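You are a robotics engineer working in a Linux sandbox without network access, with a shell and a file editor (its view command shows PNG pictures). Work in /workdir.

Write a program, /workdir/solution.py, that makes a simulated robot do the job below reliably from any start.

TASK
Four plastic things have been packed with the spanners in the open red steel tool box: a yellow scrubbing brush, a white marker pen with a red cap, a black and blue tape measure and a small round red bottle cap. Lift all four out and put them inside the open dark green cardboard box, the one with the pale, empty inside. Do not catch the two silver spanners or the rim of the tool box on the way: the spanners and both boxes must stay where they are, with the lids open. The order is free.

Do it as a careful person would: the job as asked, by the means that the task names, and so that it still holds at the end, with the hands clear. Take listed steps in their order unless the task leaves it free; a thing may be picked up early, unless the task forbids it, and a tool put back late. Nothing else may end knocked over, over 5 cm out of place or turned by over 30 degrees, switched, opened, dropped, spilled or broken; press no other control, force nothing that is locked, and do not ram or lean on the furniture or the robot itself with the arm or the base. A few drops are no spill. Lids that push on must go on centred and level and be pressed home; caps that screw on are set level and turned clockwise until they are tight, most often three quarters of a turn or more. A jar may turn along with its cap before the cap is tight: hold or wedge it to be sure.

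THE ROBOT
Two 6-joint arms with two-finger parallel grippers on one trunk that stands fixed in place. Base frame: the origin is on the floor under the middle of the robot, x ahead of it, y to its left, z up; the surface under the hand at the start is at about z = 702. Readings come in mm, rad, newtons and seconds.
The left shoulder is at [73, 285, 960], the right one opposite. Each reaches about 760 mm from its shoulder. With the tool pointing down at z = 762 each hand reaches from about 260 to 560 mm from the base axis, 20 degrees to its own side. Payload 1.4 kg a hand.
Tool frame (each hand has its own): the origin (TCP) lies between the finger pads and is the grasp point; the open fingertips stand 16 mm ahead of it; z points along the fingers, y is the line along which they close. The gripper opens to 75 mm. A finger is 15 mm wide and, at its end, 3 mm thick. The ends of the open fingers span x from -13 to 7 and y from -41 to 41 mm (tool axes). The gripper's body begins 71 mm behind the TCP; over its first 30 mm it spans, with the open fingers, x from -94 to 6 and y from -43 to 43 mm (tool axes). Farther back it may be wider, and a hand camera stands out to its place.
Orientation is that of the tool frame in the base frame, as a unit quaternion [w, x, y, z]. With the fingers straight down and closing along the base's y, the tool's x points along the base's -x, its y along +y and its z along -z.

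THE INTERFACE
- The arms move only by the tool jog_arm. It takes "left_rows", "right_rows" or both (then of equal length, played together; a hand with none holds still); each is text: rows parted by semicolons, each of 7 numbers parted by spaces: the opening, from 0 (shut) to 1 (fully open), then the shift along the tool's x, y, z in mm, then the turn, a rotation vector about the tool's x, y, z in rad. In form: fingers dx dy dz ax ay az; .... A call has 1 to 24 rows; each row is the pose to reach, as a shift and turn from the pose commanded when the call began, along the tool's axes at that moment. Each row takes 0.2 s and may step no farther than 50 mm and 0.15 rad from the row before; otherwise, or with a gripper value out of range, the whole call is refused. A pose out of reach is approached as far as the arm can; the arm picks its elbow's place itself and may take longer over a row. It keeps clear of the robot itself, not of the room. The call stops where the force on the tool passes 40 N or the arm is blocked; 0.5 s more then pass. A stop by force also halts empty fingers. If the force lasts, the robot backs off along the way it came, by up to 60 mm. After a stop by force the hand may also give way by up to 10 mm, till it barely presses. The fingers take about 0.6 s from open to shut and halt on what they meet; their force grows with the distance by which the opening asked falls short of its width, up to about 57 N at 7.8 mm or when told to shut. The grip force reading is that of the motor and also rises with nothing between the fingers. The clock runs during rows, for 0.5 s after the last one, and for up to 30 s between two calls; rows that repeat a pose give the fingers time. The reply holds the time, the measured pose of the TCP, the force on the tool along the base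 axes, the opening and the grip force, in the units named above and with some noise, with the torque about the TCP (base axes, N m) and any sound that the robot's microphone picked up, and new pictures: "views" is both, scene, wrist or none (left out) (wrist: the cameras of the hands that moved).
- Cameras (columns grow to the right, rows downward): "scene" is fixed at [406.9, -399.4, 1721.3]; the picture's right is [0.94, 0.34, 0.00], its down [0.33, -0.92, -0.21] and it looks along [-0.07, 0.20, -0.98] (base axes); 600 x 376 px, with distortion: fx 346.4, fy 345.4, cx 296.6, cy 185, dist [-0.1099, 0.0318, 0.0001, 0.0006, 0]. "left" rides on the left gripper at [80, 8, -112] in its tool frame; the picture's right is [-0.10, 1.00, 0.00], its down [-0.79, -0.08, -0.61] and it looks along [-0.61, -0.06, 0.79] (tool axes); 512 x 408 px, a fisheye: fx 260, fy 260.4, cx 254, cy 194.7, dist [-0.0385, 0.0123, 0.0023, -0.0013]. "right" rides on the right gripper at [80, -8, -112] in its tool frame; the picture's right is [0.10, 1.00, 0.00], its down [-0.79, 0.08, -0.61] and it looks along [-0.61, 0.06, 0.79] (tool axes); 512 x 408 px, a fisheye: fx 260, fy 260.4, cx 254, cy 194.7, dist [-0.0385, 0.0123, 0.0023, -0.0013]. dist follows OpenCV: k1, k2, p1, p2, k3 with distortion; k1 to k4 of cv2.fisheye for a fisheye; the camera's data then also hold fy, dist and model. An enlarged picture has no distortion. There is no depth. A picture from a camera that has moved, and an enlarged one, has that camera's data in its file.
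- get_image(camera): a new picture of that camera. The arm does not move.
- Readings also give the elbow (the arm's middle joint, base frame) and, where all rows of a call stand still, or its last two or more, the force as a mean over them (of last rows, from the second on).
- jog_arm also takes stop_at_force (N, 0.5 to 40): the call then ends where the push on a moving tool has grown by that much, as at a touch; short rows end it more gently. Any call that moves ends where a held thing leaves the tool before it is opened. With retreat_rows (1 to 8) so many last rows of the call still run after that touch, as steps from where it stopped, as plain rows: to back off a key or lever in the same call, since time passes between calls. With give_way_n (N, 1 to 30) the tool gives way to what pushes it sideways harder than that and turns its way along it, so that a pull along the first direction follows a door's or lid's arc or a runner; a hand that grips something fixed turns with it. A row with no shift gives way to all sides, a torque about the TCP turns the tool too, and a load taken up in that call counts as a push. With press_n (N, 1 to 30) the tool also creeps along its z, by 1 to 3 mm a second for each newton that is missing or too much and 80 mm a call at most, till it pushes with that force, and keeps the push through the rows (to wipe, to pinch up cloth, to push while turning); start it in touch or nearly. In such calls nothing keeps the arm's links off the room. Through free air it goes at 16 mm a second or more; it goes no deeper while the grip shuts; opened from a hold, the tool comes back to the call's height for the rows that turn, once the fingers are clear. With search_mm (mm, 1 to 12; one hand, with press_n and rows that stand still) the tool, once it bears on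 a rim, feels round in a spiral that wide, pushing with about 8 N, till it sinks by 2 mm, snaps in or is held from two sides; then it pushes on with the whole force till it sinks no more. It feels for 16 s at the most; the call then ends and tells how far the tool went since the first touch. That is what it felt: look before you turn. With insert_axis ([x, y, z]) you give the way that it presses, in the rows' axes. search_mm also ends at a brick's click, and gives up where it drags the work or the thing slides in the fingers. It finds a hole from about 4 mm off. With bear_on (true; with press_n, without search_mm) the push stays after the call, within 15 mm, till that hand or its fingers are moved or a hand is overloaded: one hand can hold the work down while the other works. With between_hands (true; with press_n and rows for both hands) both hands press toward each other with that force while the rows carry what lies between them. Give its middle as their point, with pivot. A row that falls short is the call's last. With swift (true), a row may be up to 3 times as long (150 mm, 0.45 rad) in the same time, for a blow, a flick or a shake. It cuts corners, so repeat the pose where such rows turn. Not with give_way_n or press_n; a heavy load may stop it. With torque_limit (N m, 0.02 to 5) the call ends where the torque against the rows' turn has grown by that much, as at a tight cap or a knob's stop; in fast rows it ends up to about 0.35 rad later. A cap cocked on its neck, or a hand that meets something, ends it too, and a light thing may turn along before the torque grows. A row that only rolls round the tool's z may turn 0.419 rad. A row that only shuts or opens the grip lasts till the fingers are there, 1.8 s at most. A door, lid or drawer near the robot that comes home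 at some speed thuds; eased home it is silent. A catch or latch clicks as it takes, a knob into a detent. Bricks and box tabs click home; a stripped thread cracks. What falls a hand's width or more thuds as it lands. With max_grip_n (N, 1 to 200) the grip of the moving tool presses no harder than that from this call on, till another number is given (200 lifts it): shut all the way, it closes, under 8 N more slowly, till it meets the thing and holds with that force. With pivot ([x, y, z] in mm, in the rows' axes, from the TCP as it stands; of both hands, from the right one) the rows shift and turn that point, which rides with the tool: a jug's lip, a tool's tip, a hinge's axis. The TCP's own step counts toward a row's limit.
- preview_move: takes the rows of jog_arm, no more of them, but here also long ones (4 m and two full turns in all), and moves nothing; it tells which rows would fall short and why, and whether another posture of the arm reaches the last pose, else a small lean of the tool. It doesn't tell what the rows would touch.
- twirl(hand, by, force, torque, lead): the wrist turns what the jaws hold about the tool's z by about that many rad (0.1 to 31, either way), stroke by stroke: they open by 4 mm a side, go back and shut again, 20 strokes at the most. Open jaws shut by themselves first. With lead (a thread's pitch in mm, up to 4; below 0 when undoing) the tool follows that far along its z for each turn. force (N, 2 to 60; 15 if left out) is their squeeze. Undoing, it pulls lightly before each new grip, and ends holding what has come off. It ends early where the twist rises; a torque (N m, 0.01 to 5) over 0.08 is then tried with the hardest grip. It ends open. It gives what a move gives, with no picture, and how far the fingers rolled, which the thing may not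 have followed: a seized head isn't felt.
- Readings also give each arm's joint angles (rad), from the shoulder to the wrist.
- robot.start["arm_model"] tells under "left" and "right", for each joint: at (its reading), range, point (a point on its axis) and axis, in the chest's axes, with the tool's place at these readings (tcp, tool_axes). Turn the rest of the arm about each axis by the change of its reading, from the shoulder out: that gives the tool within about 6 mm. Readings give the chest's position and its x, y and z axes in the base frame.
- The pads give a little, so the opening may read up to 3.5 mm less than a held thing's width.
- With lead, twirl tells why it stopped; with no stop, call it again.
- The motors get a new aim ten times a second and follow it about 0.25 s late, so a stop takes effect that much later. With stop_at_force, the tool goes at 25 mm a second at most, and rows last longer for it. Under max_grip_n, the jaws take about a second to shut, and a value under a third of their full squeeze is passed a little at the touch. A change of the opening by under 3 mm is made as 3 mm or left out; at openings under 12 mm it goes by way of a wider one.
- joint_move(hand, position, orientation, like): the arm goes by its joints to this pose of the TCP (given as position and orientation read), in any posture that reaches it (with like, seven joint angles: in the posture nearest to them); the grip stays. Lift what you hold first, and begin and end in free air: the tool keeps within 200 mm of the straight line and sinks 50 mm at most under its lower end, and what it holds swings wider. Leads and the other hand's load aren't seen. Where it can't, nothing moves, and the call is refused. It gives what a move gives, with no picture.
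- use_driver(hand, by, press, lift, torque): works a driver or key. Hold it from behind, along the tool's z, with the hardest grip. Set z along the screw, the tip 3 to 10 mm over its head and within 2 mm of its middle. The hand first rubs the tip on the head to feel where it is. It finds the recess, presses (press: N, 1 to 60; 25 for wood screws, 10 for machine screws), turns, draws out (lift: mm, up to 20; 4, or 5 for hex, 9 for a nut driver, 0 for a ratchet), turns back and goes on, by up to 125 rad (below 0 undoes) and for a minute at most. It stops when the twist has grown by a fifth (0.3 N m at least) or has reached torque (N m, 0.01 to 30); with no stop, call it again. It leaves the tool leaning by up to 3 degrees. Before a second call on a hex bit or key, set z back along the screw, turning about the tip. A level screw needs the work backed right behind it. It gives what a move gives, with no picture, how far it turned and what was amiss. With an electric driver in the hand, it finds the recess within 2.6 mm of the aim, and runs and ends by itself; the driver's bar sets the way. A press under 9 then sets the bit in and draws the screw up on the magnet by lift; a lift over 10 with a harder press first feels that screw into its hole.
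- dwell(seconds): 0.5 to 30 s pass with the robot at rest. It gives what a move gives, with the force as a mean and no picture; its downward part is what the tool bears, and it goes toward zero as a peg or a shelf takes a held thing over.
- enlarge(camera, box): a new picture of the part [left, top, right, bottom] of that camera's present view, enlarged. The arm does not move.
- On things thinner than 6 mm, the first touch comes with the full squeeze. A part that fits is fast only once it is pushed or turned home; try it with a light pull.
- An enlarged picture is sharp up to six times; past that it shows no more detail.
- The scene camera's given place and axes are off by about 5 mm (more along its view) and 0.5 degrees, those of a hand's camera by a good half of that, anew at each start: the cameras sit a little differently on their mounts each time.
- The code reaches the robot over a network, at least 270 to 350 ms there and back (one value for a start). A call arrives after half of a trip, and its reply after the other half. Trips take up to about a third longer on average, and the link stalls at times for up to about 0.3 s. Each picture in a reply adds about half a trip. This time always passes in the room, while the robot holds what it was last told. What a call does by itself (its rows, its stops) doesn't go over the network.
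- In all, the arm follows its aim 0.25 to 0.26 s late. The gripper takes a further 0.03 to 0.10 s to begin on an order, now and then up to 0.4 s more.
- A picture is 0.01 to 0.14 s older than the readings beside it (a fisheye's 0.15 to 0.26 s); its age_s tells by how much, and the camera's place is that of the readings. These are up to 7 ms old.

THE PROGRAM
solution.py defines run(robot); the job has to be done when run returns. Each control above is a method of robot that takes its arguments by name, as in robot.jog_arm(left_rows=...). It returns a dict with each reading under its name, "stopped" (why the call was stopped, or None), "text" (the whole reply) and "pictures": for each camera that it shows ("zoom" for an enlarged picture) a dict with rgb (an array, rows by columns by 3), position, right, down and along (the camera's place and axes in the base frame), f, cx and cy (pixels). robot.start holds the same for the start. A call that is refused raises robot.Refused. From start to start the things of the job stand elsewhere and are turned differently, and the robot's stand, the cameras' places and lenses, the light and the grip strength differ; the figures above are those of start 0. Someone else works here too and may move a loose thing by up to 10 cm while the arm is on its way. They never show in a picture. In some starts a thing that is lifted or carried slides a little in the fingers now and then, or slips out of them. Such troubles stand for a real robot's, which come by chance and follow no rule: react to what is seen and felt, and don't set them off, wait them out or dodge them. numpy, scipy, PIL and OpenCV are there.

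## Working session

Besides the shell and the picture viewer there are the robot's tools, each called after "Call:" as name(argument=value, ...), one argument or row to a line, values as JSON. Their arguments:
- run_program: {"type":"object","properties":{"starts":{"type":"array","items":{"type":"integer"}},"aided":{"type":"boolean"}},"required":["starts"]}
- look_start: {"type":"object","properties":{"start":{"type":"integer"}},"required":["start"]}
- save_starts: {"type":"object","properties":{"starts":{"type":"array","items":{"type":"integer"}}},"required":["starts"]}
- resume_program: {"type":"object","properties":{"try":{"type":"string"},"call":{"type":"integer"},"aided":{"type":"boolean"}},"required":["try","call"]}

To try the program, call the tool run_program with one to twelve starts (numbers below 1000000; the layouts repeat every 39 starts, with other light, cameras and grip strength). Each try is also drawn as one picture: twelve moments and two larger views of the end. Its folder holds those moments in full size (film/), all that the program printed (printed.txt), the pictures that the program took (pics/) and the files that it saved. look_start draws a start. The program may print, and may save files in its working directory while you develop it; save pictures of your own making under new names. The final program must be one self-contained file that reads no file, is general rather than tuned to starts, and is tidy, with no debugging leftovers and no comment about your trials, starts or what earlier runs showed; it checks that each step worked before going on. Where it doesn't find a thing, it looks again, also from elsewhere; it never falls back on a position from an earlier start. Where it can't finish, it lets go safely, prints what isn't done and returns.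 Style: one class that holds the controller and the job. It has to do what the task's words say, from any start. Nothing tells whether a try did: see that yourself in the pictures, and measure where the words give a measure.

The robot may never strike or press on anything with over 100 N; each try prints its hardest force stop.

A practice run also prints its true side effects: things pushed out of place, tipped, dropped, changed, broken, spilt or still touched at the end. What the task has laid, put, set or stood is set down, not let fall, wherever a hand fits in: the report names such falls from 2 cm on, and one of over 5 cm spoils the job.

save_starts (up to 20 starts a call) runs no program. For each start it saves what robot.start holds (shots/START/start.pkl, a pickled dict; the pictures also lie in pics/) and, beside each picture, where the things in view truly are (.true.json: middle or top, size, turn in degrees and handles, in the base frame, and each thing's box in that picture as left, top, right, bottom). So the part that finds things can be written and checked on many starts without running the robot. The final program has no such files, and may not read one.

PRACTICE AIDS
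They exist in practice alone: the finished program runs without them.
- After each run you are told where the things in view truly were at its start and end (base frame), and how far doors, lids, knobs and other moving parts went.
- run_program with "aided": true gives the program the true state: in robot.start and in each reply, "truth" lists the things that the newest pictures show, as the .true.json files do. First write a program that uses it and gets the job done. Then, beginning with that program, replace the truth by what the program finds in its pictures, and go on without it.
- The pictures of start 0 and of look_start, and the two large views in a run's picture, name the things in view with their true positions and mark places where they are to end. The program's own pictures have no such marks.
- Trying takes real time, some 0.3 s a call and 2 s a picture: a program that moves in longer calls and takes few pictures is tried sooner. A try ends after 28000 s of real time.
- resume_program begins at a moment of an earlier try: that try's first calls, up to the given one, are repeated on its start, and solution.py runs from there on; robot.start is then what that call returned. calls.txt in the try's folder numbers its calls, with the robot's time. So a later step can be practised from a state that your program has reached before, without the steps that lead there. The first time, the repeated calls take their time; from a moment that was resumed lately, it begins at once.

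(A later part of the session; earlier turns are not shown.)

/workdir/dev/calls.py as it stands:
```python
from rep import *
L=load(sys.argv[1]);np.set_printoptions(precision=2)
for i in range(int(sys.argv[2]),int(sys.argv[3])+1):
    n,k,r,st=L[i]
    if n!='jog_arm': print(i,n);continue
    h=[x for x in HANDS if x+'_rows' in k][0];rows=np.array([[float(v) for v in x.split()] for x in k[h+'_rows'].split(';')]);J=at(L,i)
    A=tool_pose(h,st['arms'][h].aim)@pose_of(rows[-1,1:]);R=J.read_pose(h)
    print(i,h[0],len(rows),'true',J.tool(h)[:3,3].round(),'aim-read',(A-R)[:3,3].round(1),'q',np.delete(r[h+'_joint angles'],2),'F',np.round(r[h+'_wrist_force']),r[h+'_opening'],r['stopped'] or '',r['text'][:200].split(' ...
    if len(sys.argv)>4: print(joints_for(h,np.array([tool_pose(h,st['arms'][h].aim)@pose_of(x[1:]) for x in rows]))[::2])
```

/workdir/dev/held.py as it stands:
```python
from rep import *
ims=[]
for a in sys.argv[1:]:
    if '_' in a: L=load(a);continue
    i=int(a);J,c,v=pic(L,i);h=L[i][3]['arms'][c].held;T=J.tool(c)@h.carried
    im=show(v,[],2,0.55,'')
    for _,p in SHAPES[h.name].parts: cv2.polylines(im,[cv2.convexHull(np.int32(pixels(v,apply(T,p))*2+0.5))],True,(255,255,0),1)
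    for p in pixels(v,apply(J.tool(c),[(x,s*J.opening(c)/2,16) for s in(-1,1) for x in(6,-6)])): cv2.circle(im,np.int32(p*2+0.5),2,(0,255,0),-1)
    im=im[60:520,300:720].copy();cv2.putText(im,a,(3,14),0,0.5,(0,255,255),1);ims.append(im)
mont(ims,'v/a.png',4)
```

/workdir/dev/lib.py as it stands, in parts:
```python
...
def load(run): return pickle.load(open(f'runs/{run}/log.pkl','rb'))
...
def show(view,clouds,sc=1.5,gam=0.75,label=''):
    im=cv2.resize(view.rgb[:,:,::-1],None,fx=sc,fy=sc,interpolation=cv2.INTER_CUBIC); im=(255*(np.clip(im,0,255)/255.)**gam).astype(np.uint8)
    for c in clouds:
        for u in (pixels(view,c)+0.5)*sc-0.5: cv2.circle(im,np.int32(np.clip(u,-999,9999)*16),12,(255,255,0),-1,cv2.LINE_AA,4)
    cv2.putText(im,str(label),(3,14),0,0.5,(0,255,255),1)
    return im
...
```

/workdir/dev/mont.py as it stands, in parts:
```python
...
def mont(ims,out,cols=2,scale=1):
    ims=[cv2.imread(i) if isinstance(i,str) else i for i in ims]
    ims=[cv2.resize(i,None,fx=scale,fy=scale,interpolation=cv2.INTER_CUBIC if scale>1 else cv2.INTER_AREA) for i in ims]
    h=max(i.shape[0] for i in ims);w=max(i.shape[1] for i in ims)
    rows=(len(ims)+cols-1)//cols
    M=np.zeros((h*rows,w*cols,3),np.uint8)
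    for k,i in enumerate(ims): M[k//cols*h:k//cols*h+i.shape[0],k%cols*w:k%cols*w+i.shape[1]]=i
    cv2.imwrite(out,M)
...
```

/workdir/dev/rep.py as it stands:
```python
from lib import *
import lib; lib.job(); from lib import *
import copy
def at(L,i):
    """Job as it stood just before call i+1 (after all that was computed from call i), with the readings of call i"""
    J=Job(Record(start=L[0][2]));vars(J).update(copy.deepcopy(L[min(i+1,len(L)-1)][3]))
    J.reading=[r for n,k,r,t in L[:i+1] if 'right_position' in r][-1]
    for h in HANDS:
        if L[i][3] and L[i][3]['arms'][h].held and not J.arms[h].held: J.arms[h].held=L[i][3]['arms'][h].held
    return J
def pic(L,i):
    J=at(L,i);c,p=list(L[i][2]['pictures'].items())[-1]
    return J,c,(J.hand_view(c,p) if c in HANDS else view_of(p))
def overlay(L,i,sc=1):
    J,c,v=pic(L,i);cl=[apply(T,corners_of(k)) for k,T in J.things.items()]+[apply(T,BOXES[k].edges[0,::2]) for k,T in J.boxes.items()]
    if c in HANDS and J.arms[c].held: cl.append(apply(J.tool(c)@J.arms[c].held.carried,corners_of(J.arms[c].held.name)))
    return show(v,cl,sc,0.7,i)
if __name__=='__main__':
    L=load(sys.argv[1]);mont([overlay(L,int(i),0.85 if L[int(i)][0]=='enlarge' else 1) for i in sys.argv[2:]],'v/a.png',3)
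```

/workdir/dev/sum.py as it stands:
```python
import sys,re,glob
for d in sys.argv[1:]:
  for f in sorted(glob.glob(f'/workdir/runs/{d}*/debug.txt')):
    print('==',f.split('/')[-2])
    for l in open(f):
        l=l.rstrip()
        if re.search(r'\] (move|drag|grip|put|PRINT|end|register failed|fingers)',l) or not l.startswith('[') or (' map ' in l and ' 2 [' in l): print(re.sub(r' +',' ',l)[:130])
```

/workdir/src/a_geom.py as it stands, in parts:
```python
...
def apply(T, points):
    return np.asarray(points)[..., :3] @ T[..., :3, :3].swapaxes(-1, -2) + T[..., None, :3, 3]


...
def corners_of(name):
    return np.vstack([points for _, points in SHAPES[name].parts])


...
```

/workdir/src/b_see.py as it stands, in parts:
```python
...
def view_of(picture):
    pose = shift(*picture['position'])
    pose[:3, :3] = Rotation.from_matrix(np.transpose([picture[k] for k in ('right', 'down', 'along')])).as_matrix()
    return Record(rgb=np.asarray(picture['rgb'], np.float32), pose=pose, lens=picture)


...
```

Call:
run_program(
  starts=[18,41,103],
)

```text
start 18: the program ran to its end; ended at 283 s after 96 calls; force stops 0; side effects: none; picture: runs/009_start18/film.png
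truly, at the start (base frame, mm): scrubbing brush middle [620.0, 3.0, 747.0], turned -90.0 degrees; green brake pad box middle [369.0, -225.0, 737.0], turned 1.0 degrees; marker pen middle [500.0, 0.0, 714.0], turned -90.0 degrees; tape measure middle [389.0, 40.0, 738.0], turned -90.0 degrees; lid middle [390.0, -50.0, 716.0], turned -90.0 degrees; spanner middle [565.0, 37.0, 709.0], turned -90.0 degrees; spanner middle [450.0, 10.0, 708.0], turned -90.0 degrees; tool box lid middle [510.0, 186.0, 896.0], turned to 100.0 degrees (shut 0.0, open 100.0); green brake pad box lid middle [368.0, -64.0, 840.0], turned to 150.0 degrees (shut 0.0, open 150.0); red tool box middle [510.0, 20.0, 740.0], turned 0.0 degrees; fuel bottle cap middle [650.0, -300.0, 886.0], turned -90.0 degrees; spark plugs carton middle [615.0, 275.0, 729.0], turned -99.0 degrees; right tool box latch middle [650.0, -109.0, 764.0], turned to 0.0 degrees (shut 0.0, open 60.0)
truly, at the end (base frame, mm): scrubbing brush middle [363.0, -263.0, 747.0], turned 180.0 degrees; green brake pad box middle [369.0, -225.0, 737.0], turned 1.0 degrees; marker pen middle [342.0, -217.0, 714.0], turned -179.0 degrees; tape measure middle [340.0, -186.0, 738.0], turned -179.0 degrees; lid middle [432.0, -214.0, 716.0], turned -87.0 degrees; spanner middle [565.0, 37.0, 709.0], turned -90.0 degrees; spanner middle [450.0, 10.0, 708.0], turned -90.0 degrees
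truly, parts that move: tool box lid turns from 0 (shut) to 100 (open) degrees: 100 at the start, 100 to 100 on the way, 100 at the end; green brake pad box lid turns from 0 (shut) to 150 (open) degrees: 150 at the start, 150 to 150 on the way, 150 at the end; right tool box latch turns from 0 (shut) to 60 (open) degrees: 0 at the start, 0 to 0 on the way, 0 at the end; parts scale tare button slides from 0 (shut) to 2 (open) mm: -0 at the start, -0 to -0 on the way, -0 at the end; left tool box latch turns from 0 (shut) to 60 (open) degrees: 0 at the start, 0 to 0 on the way, 0 at the end
All four things are in the green box.

start 41: the program ran to its end; ended at 714 s after 223 calls; force stops 0; side effects: none; picture: runs/009_start41/film.png
truly, at the start (base frame, mm): scrubbing brush middle [612.0, 3.0, 747.0], turned -90.0 degrees; green brake pad box middle [380.0, -330.0, 737.0], turned 1.0 degrees; marker pen middle [492.0, 0.0, 714.0], turned -90.0 degrees; tape measure middle [381.0, 40.0, 738.0], turned -90.0 degrees; lid middle [382.0, -50.0, 716.0], turned -90.0 degrees; spanner middle [557.0, 37.0, 709.0], turned -90.0 degrees; spanner middle [442.0, 10.0, 708.0], turned -90.0 degrees; green brake pad box lid middle [377.0, -169.0, 840.0], turned to 150.0 degrees (shut 0.0, open 150.0); tool box lid middle [502.0, 186.0, 896.0], turned to 100.0 degrees (shut 0.0, open 100.0); left tool box latch middle [362.0, -109.0, 764.0], turned to 0.0 degrees (shut 0.0, open 60.0); fuel bottle cap middle [600.0, -300.0, 886.0], turned -90.0 degrees; red tool box middle [502.0, 20.0, 740.0], turned 0.0 degrees; fuel bottle middle [600.0, -300.0, 797.0], turned -90.0 degrees; right tool box latch middle [642.0, -109.0, 764.0], turned to 0.0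 degrees (shut 0.0, open 60.0); funnel middle [620.0, -440.0, 752.0], turned -90.0 degrees
truly, at the end (base frame, mm): scrubbing brush middle [618.0, 27.0, 747.0], turned -91.0 degrees; green brake pad box middle [380.0, -331.0, 737.0], turned 1.0 degrees; marker pen middle [369.0, -289.0, 713.0], turned -157.0 degrees; tape measure middle [334.0, -356.0, 721.0], turned 33.0 degrees; lid middle [323.0, -279.0, 716.0], turned 153.0 degrees; spanner middle [557.0, 37.0, 709.0], turned -90.0 degrees; spanner middle [442.0, 10.0, 708.0], turned -90.0 degrees
truly, parts that move: green brake pad box lid turns from 0 (shut) to 150 (open) degrees: 150 at the start, 150 to 150 on the way, 150 at the end; tool box lid turns from 0 (shut) to 100 (open) degrees: 100 at the start, 100 to 100 on the way, 100 at the end; left tool box latch turns from 0 (shut) to 60 (open) degrees: 0 at the start, 0 to 0 on the way, 0 at the end; right tool box latch turns from 0 (shut) to 60 (open) degrees: 0 at the start, 0 to 0 on the way, 0 at the end; parts scale tare button slides from 0 (shut) to 2 (open) mm: -0 at the start, -0 to -0 on the way, -0 at the end; crimper anvil slides from 0 (shut) to 11 (open) mm: -0 at the start, -0 to -0 on the way, -0 at the end; crimper jaws turns from 0 (shut) to 6 (open) degrees: -0 at the start, -0 to -0 on the way, -0 at the end
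Trouble: the green box is not where it was
Trouble: the right arm is 38 mm off its path
Trouble: the right arm is 35 mm off its path
Trouble: the brush is not where it was
Trouble: the right arm was stopped: stopped in row 5 (right hand): the held thing left the tool; the commanded pose is now the measured one
Trouble: the right arm is 35 mm off its path
Not in the green box: brush

start 103: the program ran to its end; ended at 425 s after 142 calls; force stops 0; side effects: none; picture: runs/009_start103/film.png
truly, at the start (base frame, mm): scrubbing brush middle [719.0, 53.0, 747.0], turned -90.0 degrees; green brake pad box middle [543.0, -314.0, 737.0], turned 13.0 degrees; marker pen middle [599.0, 50.0, 714.0], turned -90.0 degrees; tape measure middle [488.0, 90.0, 738.0], turned -90.0 degrees; lid middle [489.0, 0.0, 716.0], turned -90.0 degrees; spanner middle [664.0, 87.0, 709.0], turned -90.0 degrees; spanner middle [549.0, 60.0, 708.0], turned -90.0 degrees; green brake pad box lid middle [507.0, -157.0, 840.0], turned to 150.0 degrees (shut 0.0, open 150.0); left tool box latch middle [469.0, -59.0, 764.0], turned to 0.0 degrees (shut 0.0, open 60.0); fuel bottle cap middle [700.0, -250.0, 886.0], turned -90.0 degrees; fuel bottle middle [700.0, -250.0, 797.0], turned -90.0 degrees; tool box lid middle [609.0, 236.0, 896.0], turned to 100.0 degrees (shut 0.0, open 100.0); red tool box middle [609.0, 70.0, 740.0], turned 0.0 degrees
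truly, at the end (base frame, mm): scrubbing brush middle [536.0, -276.0, 747.0], turned -170.0 degrees; green brake pad box middle [542.0, -313.0, 737.0], turned 13.0 degrees; marker pen middle [547.0, -352.0, 714.0], turned -166.0 degrees; tape measure middle [612.0, -304.0, 738.0], turned -166.0 degrees; lid middle [498.0, -334.0, 716.0], turned -38.0 degrees; spanner middle [664.0, 87.0, 709.0], turned -90.0 degrees; spanner middle [549.0, 60.0, 708.0], turned -90.0 degrees
truly, parts that move: green brake pad box lid turns from 0 (shut) to 150 (open) degrees: 150 at the start, 150 to 150 on the way, 150 at the end; left tool box latch turns from 0 (shut) to 60 (open) degrees: 0 at the start, 0 to 0 on the way, 0 at the end; tool box lid turns from 0 (shut) to 100 (open) degrees: 100 at the start, 100 to 100 on the way, 100 at the end; right tool box latch turns from 0 (shut) to 60 (open) degrees: 0 at the start, 0 to 0 on the way, 0 at the end; parts scale tare button slides from 0 (shut) to 2 (open) mm: -0 at the start, -0 to -0 on the way, -0 at the end
Trouble: the right hand does not see where it is
Trouble: the right hand does not see where it is
Trouble: the right hand does not see where it is
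Trouble: the right arm was stopped: stopped in row 7 (right hand): the held thing left the tool; the commanded pose is now the measured one
All four things are in the green box.
```

```bash
cd /workdir; python dev/sum.py 009
```

```text
== 009_start103
[5 9s] move marker pen right 12.42 14.05 width 16.5 to [ 527.7 -323.4 714.2]
[6 9s] fingers [-3.3 -1.3 1.7] 0.94
[10 39s] register failed 2.5 0 0
[11 42s] register failed 2.5 0 0
[11 42s] PRINT Trouble: the right hand does not see where it is
[16 54s] move marker pen right 11.43 16.43 width 16.5 to [ 511.4 -327.4 714.2]
[19 75s] register failed 2.5 0 0
[20 78s] register failed 2.5 0 0
[20 78s] PRINT Trouble: the right hand does not see where it is
[25 91s] move marker pen right 11.4 21.69 width 16.5 to [ 519.4 -359.6 714.2]
[28 112s] register failed 2.5 0 0
[29 115s] register failed 2.5 0 0
[29 115s] PRINT Trouble: the right hand does not see where it is
[34 128s] move marker pen right 11.42 19.22 width 16.5 to [ 551.9 -351.7 714.2]
[38 152s] register failed 2.5 0 0
[42 157s] grip marker pen 15.8 [0.7 0.6 0.4]
[48 174s] put marker pen [-1.5 -1.7 -4.5] [-1.0, 0.7, 2.2] 15.8
[53 182s] move tape measure right 4.52 16.16 width 32 to [ 608.6 -310.5 705. ]
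[61 205s] grip tape measure 31.9 [2.2 1.3 2.5]
[62 209s] PRINT Trouble: the right arm was stopped: stopped in row 7 (right hand): the held thing left the tool; the commanded pos
[67 217s] move tape measure right 6.95 12.09 width 32 to [ 607.1 -303.9 705. ]
[74 240s] grip tape measure 31.8 [-1.5 0.2 1.1]
[79 254s] put tape measure [3.2 0.4 0.3] [-1.9, 0.0, -1.0] 31.8
[85 264s] move bottle cap right 12.05 23.54 width 40 to [ 497.5 -334.1 716. ]
[93 288s] grip bottle cap 40.0 [ 2. -0.7 0.1]
[97 300s] put bottle cap [ 1.1 0.9 -2.3] [0.6, 0.9, 2.0] 40.0
[103 311s] move brush left 10.81 13.55 width 26 to [596.9 60.3 705. ]
[104 311s] fingers [-2.3 -1.5 -1. ] 0.88
[113 341s] grip brush 22.5 [-1.2 7.6 2.6]
[117 353s] put brush [ 3.5 -0.5 1.8] [-2.6, 1.6, 3.0] 22.3
[123 366s] move brush right 4.55 19.67 width 26 to [ 540.1 -274.7 705. ]
[131 396s] grip brush 25.9 [ 0.6 -0.1 0. ]
[136 414s] put brush [ 2. -2.2 -0.2] [-0.4, -1.1, 0.2] 25.2
[142 422s] PRINT All four things are in the green box.
[142 422s] end real 531 cpu 101
== 009_start18
[6 12s] fingers [-4.9 -1.9 1.9] 0.89
[9 30s] move marker pen right 9.53 14.39 width 16.5 to [ 338.5 -224.8 714.2]
[10 30s] fingers [-1.4 -3.4 3.4] 0.94
[21 74s] grip marker pen 15.8 [-0.7 0.8 -0.6]
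[26 92s] put marker pen [ 6.6 0.8 -0. ] [1.5, -1.2, 3.5] 15.8
[31 100s] move tape measure right 9.37 13.09 width 68 to [ 338.6 -191.3 705. ]
[39 126s] grip tape measure 71.6 [ 0.3 -0.1 1.5]
[44 140s] put tape measure [-0.2 -0.4 -2.7] [0.5, -0.6, 1.6] 71.6
[50 149s] drag bottle cap left 4.47 1.68 [-15.6 88.6] [44.7 22.4]
[54 172s] register failed 2.5 16 13
[62 189s] move bottle cap right 8.37 18.55 width 40 to [ 436.7 -219.2 716. ]
[69 214s] grip bottle cap 40.3 [-0.7 0.3 -1.5]
[74 228s] put bottle cap [ 1.5 0.5 -3.4] [0.2, -0.8, 3.5] 40.1
[79 236s] move brush right 3.45 12.41 width 26 to [ 366.5 -268.7 705. ]
[87 261s] grip brush 25.9 [2. 2.7 1.5]
[91 273s] put brush [ 3.9 0. -0.5] [0.0, -0.7, 3.5] 25.9
[96 281s] PRINT All four things are in the green box.
[96 281s] end real 361 cpu 61
== 009_start41
[5 11s] move marker pen right 4.91 6.33 width 16.5 to [ 371. -346.7 714.2]
[6 11s] fingers [-2.2 -3.1 2.7] 0.9
[11 44s] register failed 2.5 11 10
[14 48s] grip marker pen 15.8 [ 0. 0.5 -0.1]
[20 64s] put marker pen [16.6 0.1 7.6] [-1.5, 0.2, 15.3] 16.0
[25 72s] move tape measure right 8.51 11.89 width 68 to [ 372.2 -380.6 705. ]
[32 93s] grip tape measure 72.2 [0.8 0.4 1.3]
[34 102s] PRINT Trouble: the green box is not where it was
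[38 115s] put tape measure [-0.7 -0.2 -1.3] [-0.6, -1.9, 2.3] 72.2
[44 127s] move tape measure right 8.51 11.89 width 68 to [ 372.3 -380.7 705. ]
[51 148s] grip tape measure 72.5 [1. 0.4 1.7]
[56 168s] put tape measure [14.3 -0.3 12.5] [0.1, 0.0, 12.3] 68.8
[62 177s] move bottle cap right 5.94 24.94 width 40 to [ 337.7 -285.1 716. ]
[68 198s] grip bottle cap 40.8 [-0.2 -0.3 -1.2]
[74 214s] put bottle cap [-0.8 0. -4.6] [-1.1, -0.1, 0.5] 40.5
[79 221s] move marker pen right 9.7 14.59 width 16.5 to [ 387.2 -319.8 714.2]
[82 231s] register failed 2.5 29 13
[83 234s] PRINT Trouble: the right arm is 38 mm off its path
[87 239s] move marker pen right 9.74 14.64 width 16.5 to [ 387.2 -319.9 714.2]
[91 252s] PRINT Trouble: the right arm is 35 mm off its path
[95 258s] move marker pen right 8.29 13.18 width 16.5 to [ 387.4 -319.9 714.2]
[98 268s] register failed 2.5 23 13
[103 276s] grip marker pen 15.8 [-1.2 1.1 0. ]
[107 283s] put marker pen [-4.1 1.8 2.3] [-6.1, 1.9, 10.2] 15.8
[114 291s] fingers [ 2.1 -0.8 -5.3] 0.86
[123 357s] move brush right 2.75 8.29 width 26 to [ 407.9 -364.2 705. ]
[126 378s] PRINT Trouble: the brush is not where it was
[140 439s] move brush right 4.18 9.93 width 26 to [ 408. -364.3 705. ]
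[146 463s] grip brush 26.0 [0.3 1.4 1.1]
[147 466s] PRINT Trouble: the right arm was stopped: stopped in row 5 (right hand): the held thing left the tool; the commanded po
[161 540s] move brush right 3.13 8.71 width 26 to [ 407.3 -364.3 705. ]
[168 570s] grip brush 26.0 [-1.3 -0.2 0.2]
[174 586s] PRINT Trouble: the right arm is 35 mm off its path
[177 604s] register failed 2.5 7 0
[179 608s] put brush [ 0.2 -0.1 -3.4] [-0.2, -0.2, 0.7] 22.0
[185 618s] move brush right 5.2 6.13 width 26 to [642.4 1.9 705. ]
[194 642s] grip brush 24.2 [1.8 0.8 0.4]
[199 655s] put brush [-0.4 0.3 -2.1] [-1.5, -0.6, 0.8] 22.8
[205 667s] move brush right 4.33 5.22 width 26 to [624.7 24.1 705. ]
[213 690s] grip brush 24.0 [0.9 0.2 0.5]
[217 700s] put brush [0.5 1.2 3.4] [-3.7, -2.5, 1.5] 23.2
[223 712s] PRINT Not in the green box: brush
[223 712s] end real 1022 cpu 201
```

View /workdir/runs/009_start41/film.png

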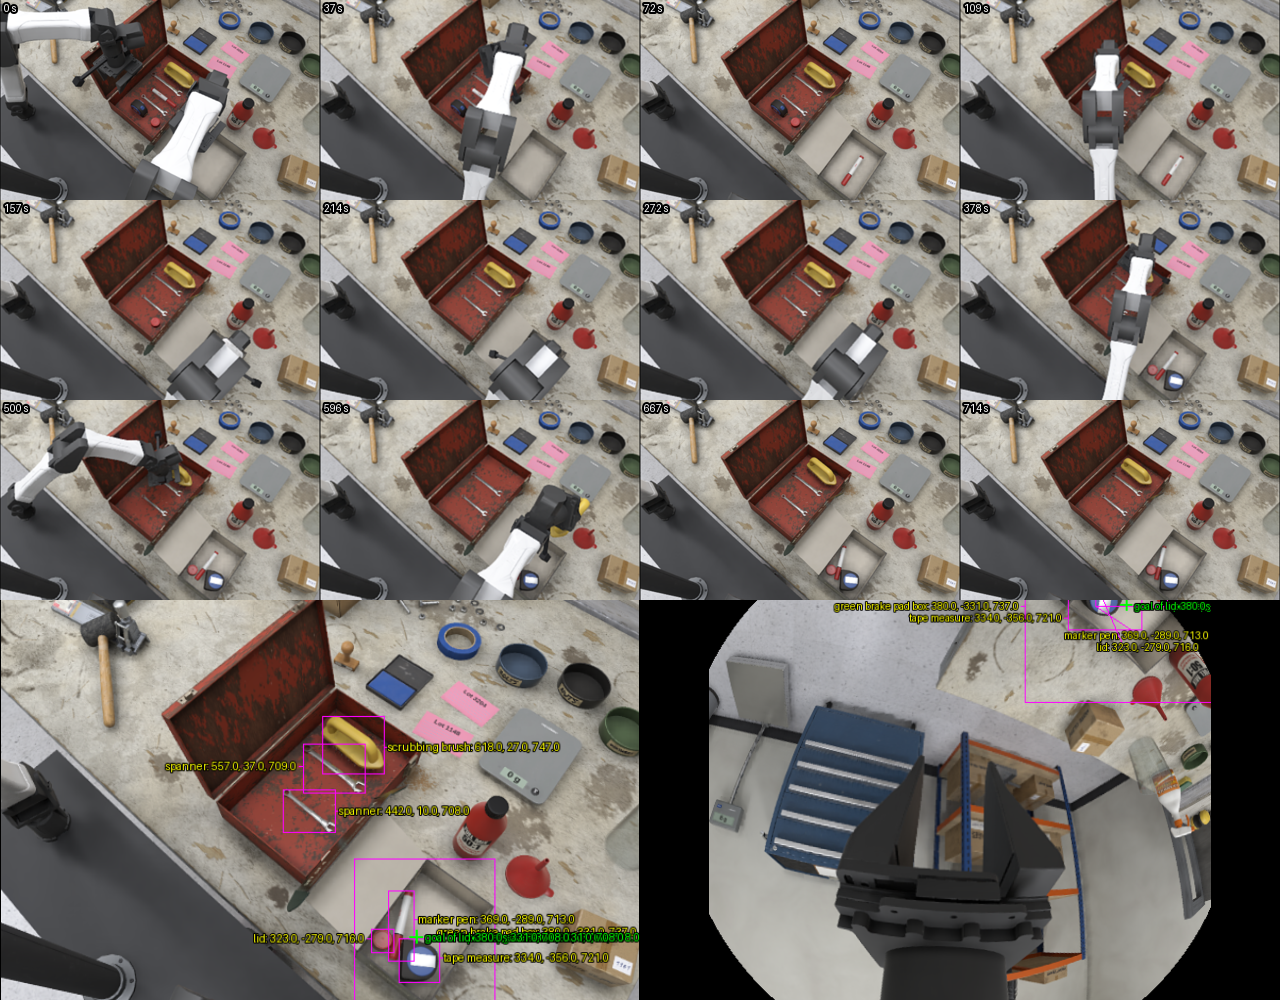

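```bash
cd /workdir && python - <<'E'
import sys;sys.path.insert(0,'dev')
from rep import *
L=load('009_start41')
print([(i,L[i][3]['arms']['right'].held.name[:2]) for i in range(1,len(L)) if L[i][2].get('pictures') and L[i][3]['arms']['right'].held])
E
grep "load\| box " runs/009_start41/debug.txt | head -40; python dev/held.py 009_start41 15 17 18 33 34 52 53 54 69 71 169 171
```

```text
[(14, 'ma'), (16, 'ma'), (17, 'ma'), (32, 'ta'), (33, 'ta'), (34, 'ta'), (35, 'ta'), (36, 'ta'), (51, 'ta'), (52, 'ta'), (53, 'ta'), (68, 'bo'), (70, 'bo'), (71, 'bo'), (103, 'ma'), (104, 'ma'), (105, 'ma'), (146, 'br'), (168, 'br'), (170, 'br'), (171, 'br'), (176, 'br'), (177, 'br'), (194, 'br'), (195, 'br'), (196, 'br'), (213, 'br'), (214, 'br'), (215, 'br')]
[16 56s] box [-3.4 -7.  -5.1] 0.91
[16 56s] load [ -7.9  -4.8 -18.7   1.8] 0.33 0.42
[17 59s] box [0.8 0.1 0.8] 0.88
[17 59s] load [0. 0. 0. 0.] 0.46 0.46
[33 99s] box [-5.8 -7.2  0.5] 0.93
[33 99s] load [ 0.3  0.1 -0.   0. ] 0.89 0.9
[34 102s] box [ -2.3  13.4 -23.6] 0.99
[34 102s] PRINT Trouble: the green box is not where it was
[35 109s] load [-0.1 -0.1 -0.   0.1] 0.79 0.81
[36 111s] load [ 0.1  0.8 -1.2 -0.1] 0.76 0.78
[52 154s] box [-4.5 -5.5 -2.3] 0.91
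[52 154s] load [2.8 2.  0.8 0. ] 0.83 0.9
[53 157s] box [ 0.7 -1.5  0. ] 0.93
[53 157s] load [19.7 -4.5 22.3 -1.5] 0.66 1.18
[70 205s] box [-1.1 -2.  -1.8] 0.88
[70 205s] load [ -4.5   9.7 -16.3   0.3] 0.61 0.66
[71 208s] box [-5.5  1.4  4.5] 0.83
[71 208s] load [ -7.    8.5 -17.7  -0.4] 0.45 0.54
[104 278s] box [-0.2 -2.  -2.4] 0.74
[104 278s] load [ -2.3  -1.6 -26.7  -0.4] 0.32 0.38
[105 280s] box [-2.8 -1.6 -1. ] 0.85
[105 280s] load [-4.9  4.4  3.   0. ] 0.33 0.36
[154 483s] box [-9.  -0.1 -0.3] 0.89
[170 577s] box [-2.8 -4.2 -6.3] 0.9
[170 577s] load [-0.3 -0.1 -0.6 -0.7] 0.87 0.88
[171 580s] box [-0.8 -0.5 -0.3] 0.92
[171 580s] load [-0.3 -0.1  0.  -0.9] 0.89 0.9
[176 601s] load [ -2.9  -8.3  30.8 -22.5] -0.06 0.5
[177 604s] load [ 0.   0.2  2.1 10.2] 0.66 0.73
[195 644s] load [-0.2 -3.5  3.5 -5.1] 0.82 0.91
[196 649s] load [-0.9 -5.   6.6 -2.2] 0.7 0.81
[214 692s] load [-0.  -2.6  3.5 -5.4] 0.82 0.92
[215 696s] load [0. 0. 0. 0.] 0.89 0.89Traceback (most recent call last):
  File "/workdir/dev/held.py", line 5, in <module>
    i=int(a);J,c,v=pic(L,i);h=L[i][3]['arms'][c].held;T=J.tool(c)@h.carried
                   ~~~^^^^^
  File "/workdir/dev/rep.py", line 12, in pic
    J=at(L,i);c,p=list(L[i][2]['pictures'].items())[-1]
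                  ~~~~~~~~~~~~~~~~~~~~~~~~~~~~~~~~~^^^^
IndexError: list index out of range
```

```bash
cd /workdir && sed -i 's/^mont(ims,.*/mont(ims,"v\/a.png",6)/; s/im=im\[60:520,300:720\].copy()/im=cv2.resize(im[0:560,300:720],None,fx=0.7,fy=0.7,interpolation=cv2.INTER_AREA)/' dev/held.py; python dev/held.py 009_start41 14 16 17 68 70 71 32 33 34 51 52 53 103 104 146 168 171 176; python dev/calls.py 009_start41 13 21;  python dev/calls.py 009_start41 52 57; python dev/calls.py 009_start41 171 174
```

```text
13 r 1 true [501.  -6. 722.] aim-read [-2.6 -2.6 -5.8] q [ 0.53  1.14  1.12  0.6   1.13 -0.95] F [-2. -2.  2.] 15.8  
14 get_image
15 r 15 true [589. -93. 926.] aim-read [ 2.7 -2.2  9.7] q [ 0.32  0.7   1.24  0.61  1.1  -1.25] F [12.  2.  2.] 15.8  
16 r 15 true [ 398. -322.  807.] aim-read [-0.4 -2.6 -2.9] q [-0.09  0.19  2.52 -0.19  1.48 -0.14] F [0. 1. 2.] 15.8  
17 r 6 true [ 384. -346.  740.] aim-read [ 0.6 -2.4 -2.5] q [-0.15  0.55  2.22  0.13  1.5  -0.17] F [-2.  1.  0.] 15.8  
18 r 3 true [ 383. -347.  738.] aim-read [ 0.1 -4.4 -8.6] q [-0.15  0.56  2.21  0.14  1.5  -0.17] F [-5.  1.  8.] 15.8  
19 r 3 true [ 382. -347.  733.] aim-read [ 0.  -5.2 -8.7] q [-0.16  0.57  2.2   0.13  1.5  -0.17] F [-5.  2.  9.] 15.8  
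20 r 6 true [ 380. -347.  724.] aim-read [-20.1  -1.8 -17.5] q [-0.16  0.6   2.21  0.1   1.49 -0.17] F [-2.  0. 15.] 16.0  
21 r 1 true [ 380. -345.  723.] aim-read [-19.9  -3.8 -16.6] q [-0.16  0.6   2.21  0.1   1.48 -0.17] F [-1.  1. 14.] 28.5  
52 r 23 true [ 410. -348.  807.] aim-read [ 3.1 -3.2  0.6] q [-0.05  0.41  2.07  0.61  1.47 -1.62] F [-4. -0. -1.] 71.0  
53 r 6 true [ 393. -379.  764.] aim-read [ 3.5 -4.9  0.6] q [-0.11  0.49  2.18  0.42  1.55 -1.71] F [ 1.  0. -0.] 71.0  
54 r 14 true [ 389. -338.  835.] aim-read [ 4.2 -1.5  6.4] q [-0.07  0.29  2.09  0.74  1.4  -1.67] F [ 4.  0. -2.] 69.0  
55 r 13 true [ 386. -363.  760.] aim-read [ 0.5 -1.4 -0.5] q [-0.27  0.52  2.13  0.55  1.18 -1.88] F [1. 0. 2.] 68.8  
56 r 6 true [ 385. -363.  759.] aim-read [-14.6  -0.6 -17.6] q [-0.27  0.52  2.13  0.55  1.17 -1.88] F [ 0.  0. 12.] 68.8  
57 r 1 true [ 377. -362.  747.] aim-read [-6.3 -2.  -5.5] q [-0.27  0.55  2.15  0.52  1.18 -1.88] F [1. 0. 3.] 75.0  
171 r 5 true [ 394. -362.  819.] aim-read [-3.4 -2.3 -5.6] q [ 0.    0.21  2.44 -0.06  1.89 -0.23] F [-0.  0.  4.] 26.0  
172 r 4 true [ 406. -369.  815.] aim-read [-16.4   4.8 -19.9] q [-0.    0.25  2.45 -0.18  1.92 -0.24] F [-1.  1.  8.] 25.8  
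173 r 6 true [ 408. -369.  814.] aim-read [-30.2  10.8 -29.9] q [-0.    0.26  2.46 -0.2   1.92 -0.24] F [-0. -1. 11.] 25.5  
174 r 6 true [ 423. -375.  805.] aim-read [-25.8  14.6 -31.6] q [-0.    0.34  2.43 -0.29  1.96 -0.26] F [-4. -1. 11.] 24.5  
```

View /workdir/v/a.png

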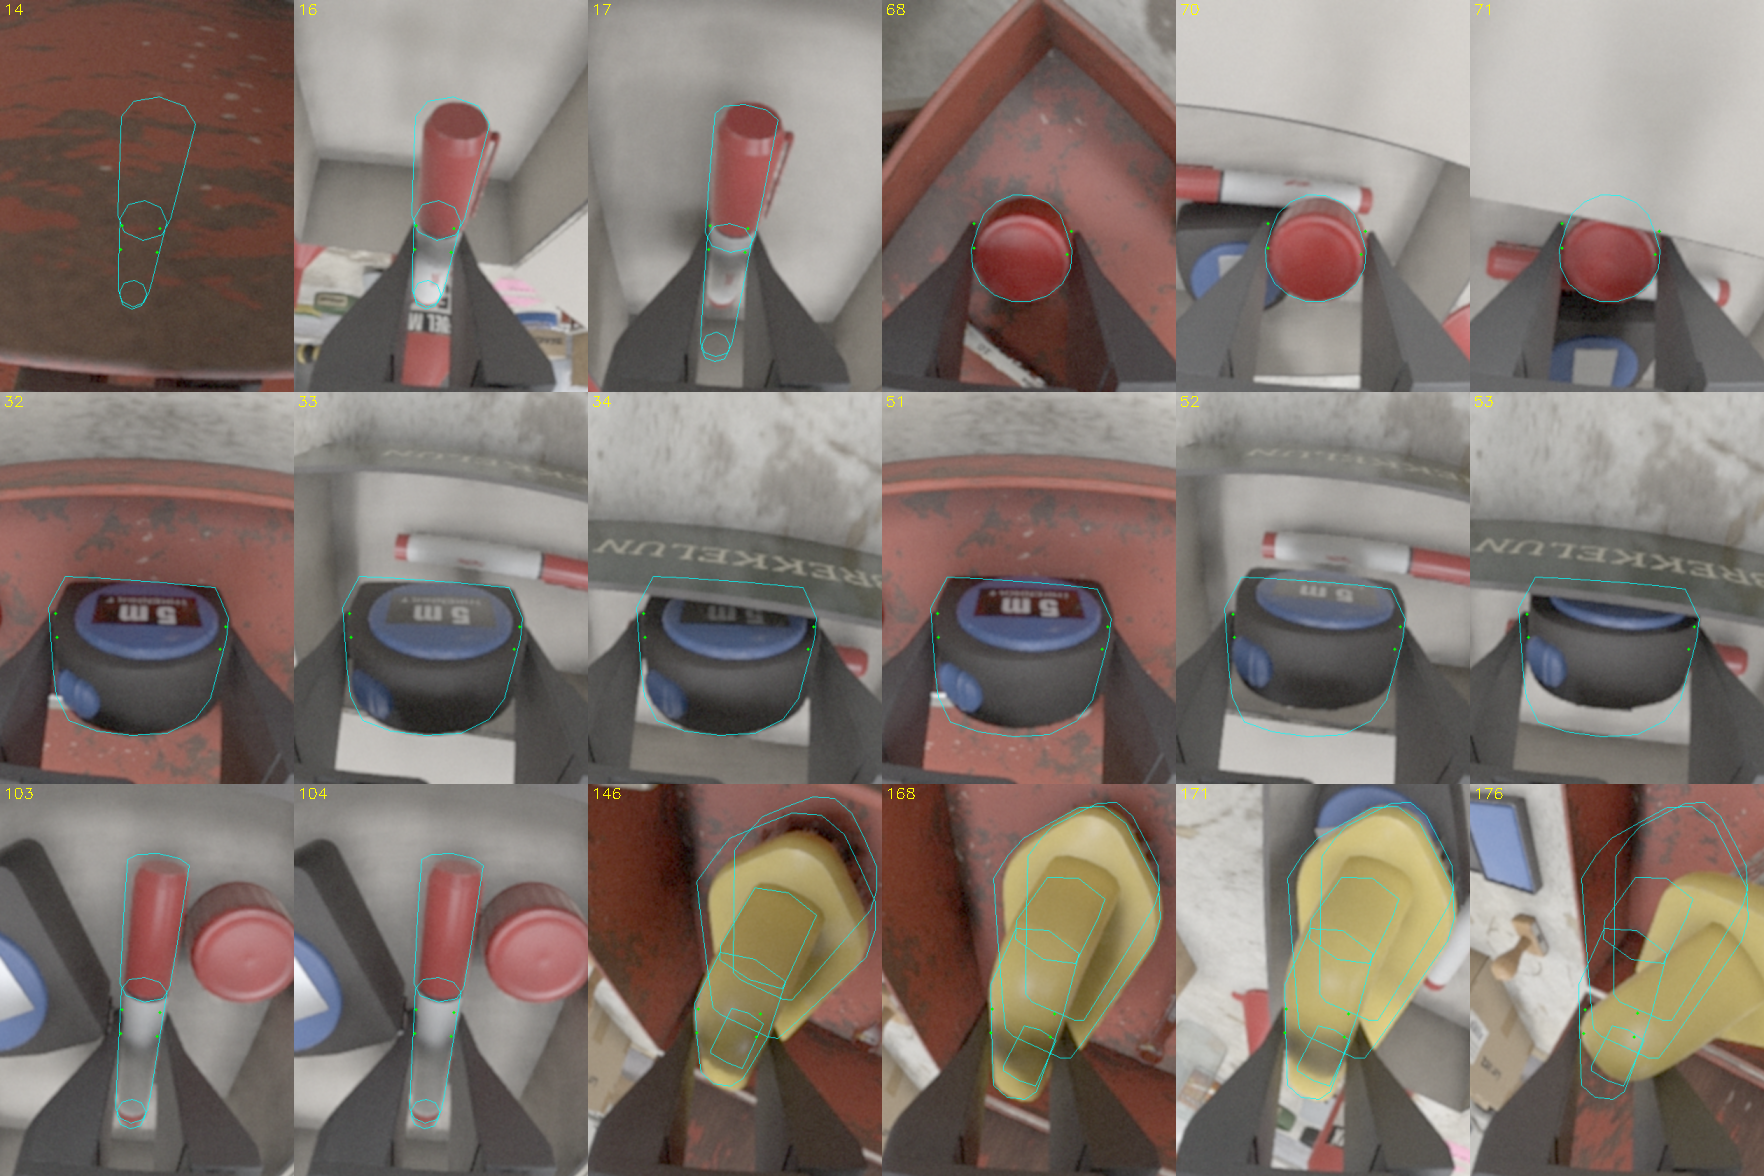

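```bash
cd /workdir && grep -v "register\|load\|\] $" runs/009_start41/debug.txt | sed -n '/^\[6[01] /,/^\[16[12] /p' | grep -v "spanner\|map " | cut -c1-120 | head -70; python - <<'E'
import sys;sys.path.insert(0,'dev')
from rep import *
L=load('009_start41');z=[i for i in range(55,len(L)) if L[i][0]=='enlarge'];print(z)
def ov(i,j):
    J=at(L,j);v=view_of(L[i][2]['pictures']['zoom']);return show(v,[apply(T,corners_of(k)) for k,T in J.things.items()],0.95,0.7,i)
mont([ov(60,61),ov(77,78),ov(110,112),ov(138,139),overlay(L,126,0.9),overlay(L,82,0.9)],'v/a.png',3)
E
```

```text
[62 177s] recheck brush 1.0 0.92 0.92 [-0.2  0.7]
[62 177s] recheck bottle cap 1.01 0.74 0.76 [-0.6 -0.3]
[62 177s] recheck marker pen 1.0 -0.3 -0.02 [ 12.1 -13.9]
[62 177s] recheck tape measure 1.0 0.23 0.43 [-8.2  4.1]
[62 177s] found marker pen card [ 381.3 -318.1  714.2] -176.4 1.0
[62 177s] pack [('bott', np.float64(24.9))] 24.94
[62 177s] move bottle cap right 5.94 24.94 width 40 to [ 337.7 -285.1  716. ]
[64 190s] recheck bottle cap 1.0 0.78 0.81 [-0.1 -0.3]
[65 193s] recheck bottle cap 1.0 0.75 0.77 [-0.7  0.1]
[70 205s] box [-1.1 -2.  -1.8] 0.88
[71 208s] box [-5.5  1.4  4.5] 0.83
[74 214s] put bottle cap [-0.8  0.  -4.6] [-1.1, -0.1, 0.5] 40.5
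[79 221s] recheck brush 1.0 0.92 0.92 [-0.3  0.7]
[79 221s] recheck tape measure 1.0 0.23 0.43 [-8.2  4.4]
[79 221s] recheck marker pen 1.0 0.78 0.79 [0.2 0.1]
[79 221s] recheck bottle cap 1.0 0.4 0.44 [-4.8 -2.4]
[79 221s] pack [('brus', np.float64(10.0)), ('mark', np.float64(14.6))] 157.16
[79 221s] move marker pen right 9.7 14.59 width 16.5 to [ 387.2 -319.8  714.2]
[81 229s] recheck tape measure 0.84 0.25 0.43 [-19.6   7. ]
[81 229s] recheck marker pen 0.92 0.67 0.73 [-2.   1.1]
[81 229s] recheck bottle cap 0.85 0.17 0.49 [-7.3 -2.4]
[83 234s] PRINT Trouble: the right arm is 38 mm off its path
[87 239s] recheck brush 1.0 0.92 0.92 [-0.3  0.8]
[87 239s] recheck tape measure 1.0 0.24 0.43 [-8.   3.9]
[87 239s] recheck marker pen 1.0 0.78 0.78 [0. 0.]
[87 239s] recheck bottle cap 1.0 0.41 0.45 [-2.  -2.4]
[87 239s] pack [('brus', np.float64(10.1)), ('mark', np.float64(14.6))] 157.25
[87 239s] move marker pen right 9.74 14.64 width 16.5 to [ 387.2 -319.9  714.2]
[89 247s] recheck tape measure 0.75 0.36 0.46 [-8.9 13.9]
[89 247s] recheck marker pen 0.99 0.61 0.76 [1.1 2.4]
[89 247s] recheck bottle cap 0.99 0.49 0.56 [-4.2  1.7]
[90 250s] recheck tape measure 0.66 0.2 0.31 [-8.4 14.7]
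[90 250s] recheck marker pen 0.95 0.59 0.69 [-2.5 -2.4]
[90 250s] recheck bottle cap 0.95 0.27 0.5 [-5.  -4.5]
[91 252s] PRINT Trouble: the right arm is 35 mm off its path
[95 258s] recheck brush 1.0 0.92 0.92 [-0.3  0.8]
[95 258s] recheck tape measure 1.0 0.26 0.44 [-7.2  8.1]
[95 258s] recheck marker pen 0.98 0.69 0.79 [-1.  -2.6]
[95 258s] recheck bottle cap 1.0 0.41 0.53 [-2.  -5.5]
[95 258s] pack [('brus', np.float64(10.1)), ('mark', np.float64(13.2))] 155.83
[95 258s] move marker pen right 8.29 13.18 width 16.5 to [ 387.4 -319.9  714.2]
[97 266s] recheck tape measure 0.86 0.29 0.62 [-12.6  -8.1]
[97 266s] recheck marker pen 0.99 0.62 0.7 [-3.  -1.8]
[97 266s] recheck bottle cap 0.98 0.28 0.43 [-4.6 -6.6]
[104 278s] box [-0.2 -2.  -2.4] 0.74
[105 280s] box [-2.8 -1.6 -1. ] 0.85
[107 283s] put marker pen [-4.1  1.8  2.3] [-6.1, 1.9, 10.2] 15.8
[112 291s] recheck brush 1.0 0.92 0.92 [-0.3  0.8]
[112 291s] recheck tape measure 1.0 -0.46 0.07 [-16.1 -14.3]
[112 291s] recheck bottle cap 1.0 0.37 0.53 [-3.2 -6.9]
[112 291s] recheck marker pen 0.91 0.8 0.83 [ 0.3 -0.8]
[114 291s] fingers [ 2.1 -0.8 -5.3] 0.86
[123 357s] pack [('brus', np.float64(8.3)), ('tape', np.float64(18.1))] 164.16
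[123 357s] move brush right 2.75 8.29 width 26 to [ 407.9 -364.2  705. ]
[125 375s] recheck brush 0.97 0.85 0.87 [-1.9  2.6]
[126 378s] recheck brush 0.89 0.41 0.85 [15.5  3.4]
[126 378s] PRINT Trouble: the brush is not where it was
[131 386s] recheck brush 1.0 0.32 0.82 [14.8 15.9]
[131 386s] recheck bottle cap 0.94 0.49 0.49 [0.8 1.4]
[131 386s] recheck marker pen 0.91 0.8 0.83 [-0.6 -1.1]
[140 439s] pack [('brus', np.float64(9.9)), ('tape', np.float64(17.6))] 165.29
[140 439s] move brush right 4.18 9.93 width 26 to [ 408.  -364.3  705. ]
[142 457s] recheck brush 0.71 0.94 0.97 [0.8 5.7]
[143 460s] recheck brush 0.7 0.91 0.93 [2.  5.3]
[147 466s] PRINT Trouble: the right arm was stopped: stopped in row 5 (right hand): the held thing left the tool; the co
[152 474s] recheck bottle cap 0.94 0.49 0.5 [-0.1  0.4]
[152 474s] recheck marker pen 0.91 0.8 0.83 [-0.7 -0.8]
[152 474s] found brush steel [625.2  16.8 705. ] -96.5 1.0
[154 483s] box [-9.  -0.1 -0.3] 0.89
[161 540s] pack [('brus', np.float64(8.7)), ('tape', np.float64(18.3))] 164.7
[61, 62, 78, 79, 86, 87, 94, 95, 111, 112, 113, 130, 131, 132, 151, 152, 153, 184, 185, 204, 205, 222, 223]Traceback (most recent call last):
  File "<stdin>", line 6, in <module>
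  File "<stdin>", line 5, in ov
KeyError: 'zoom'
```

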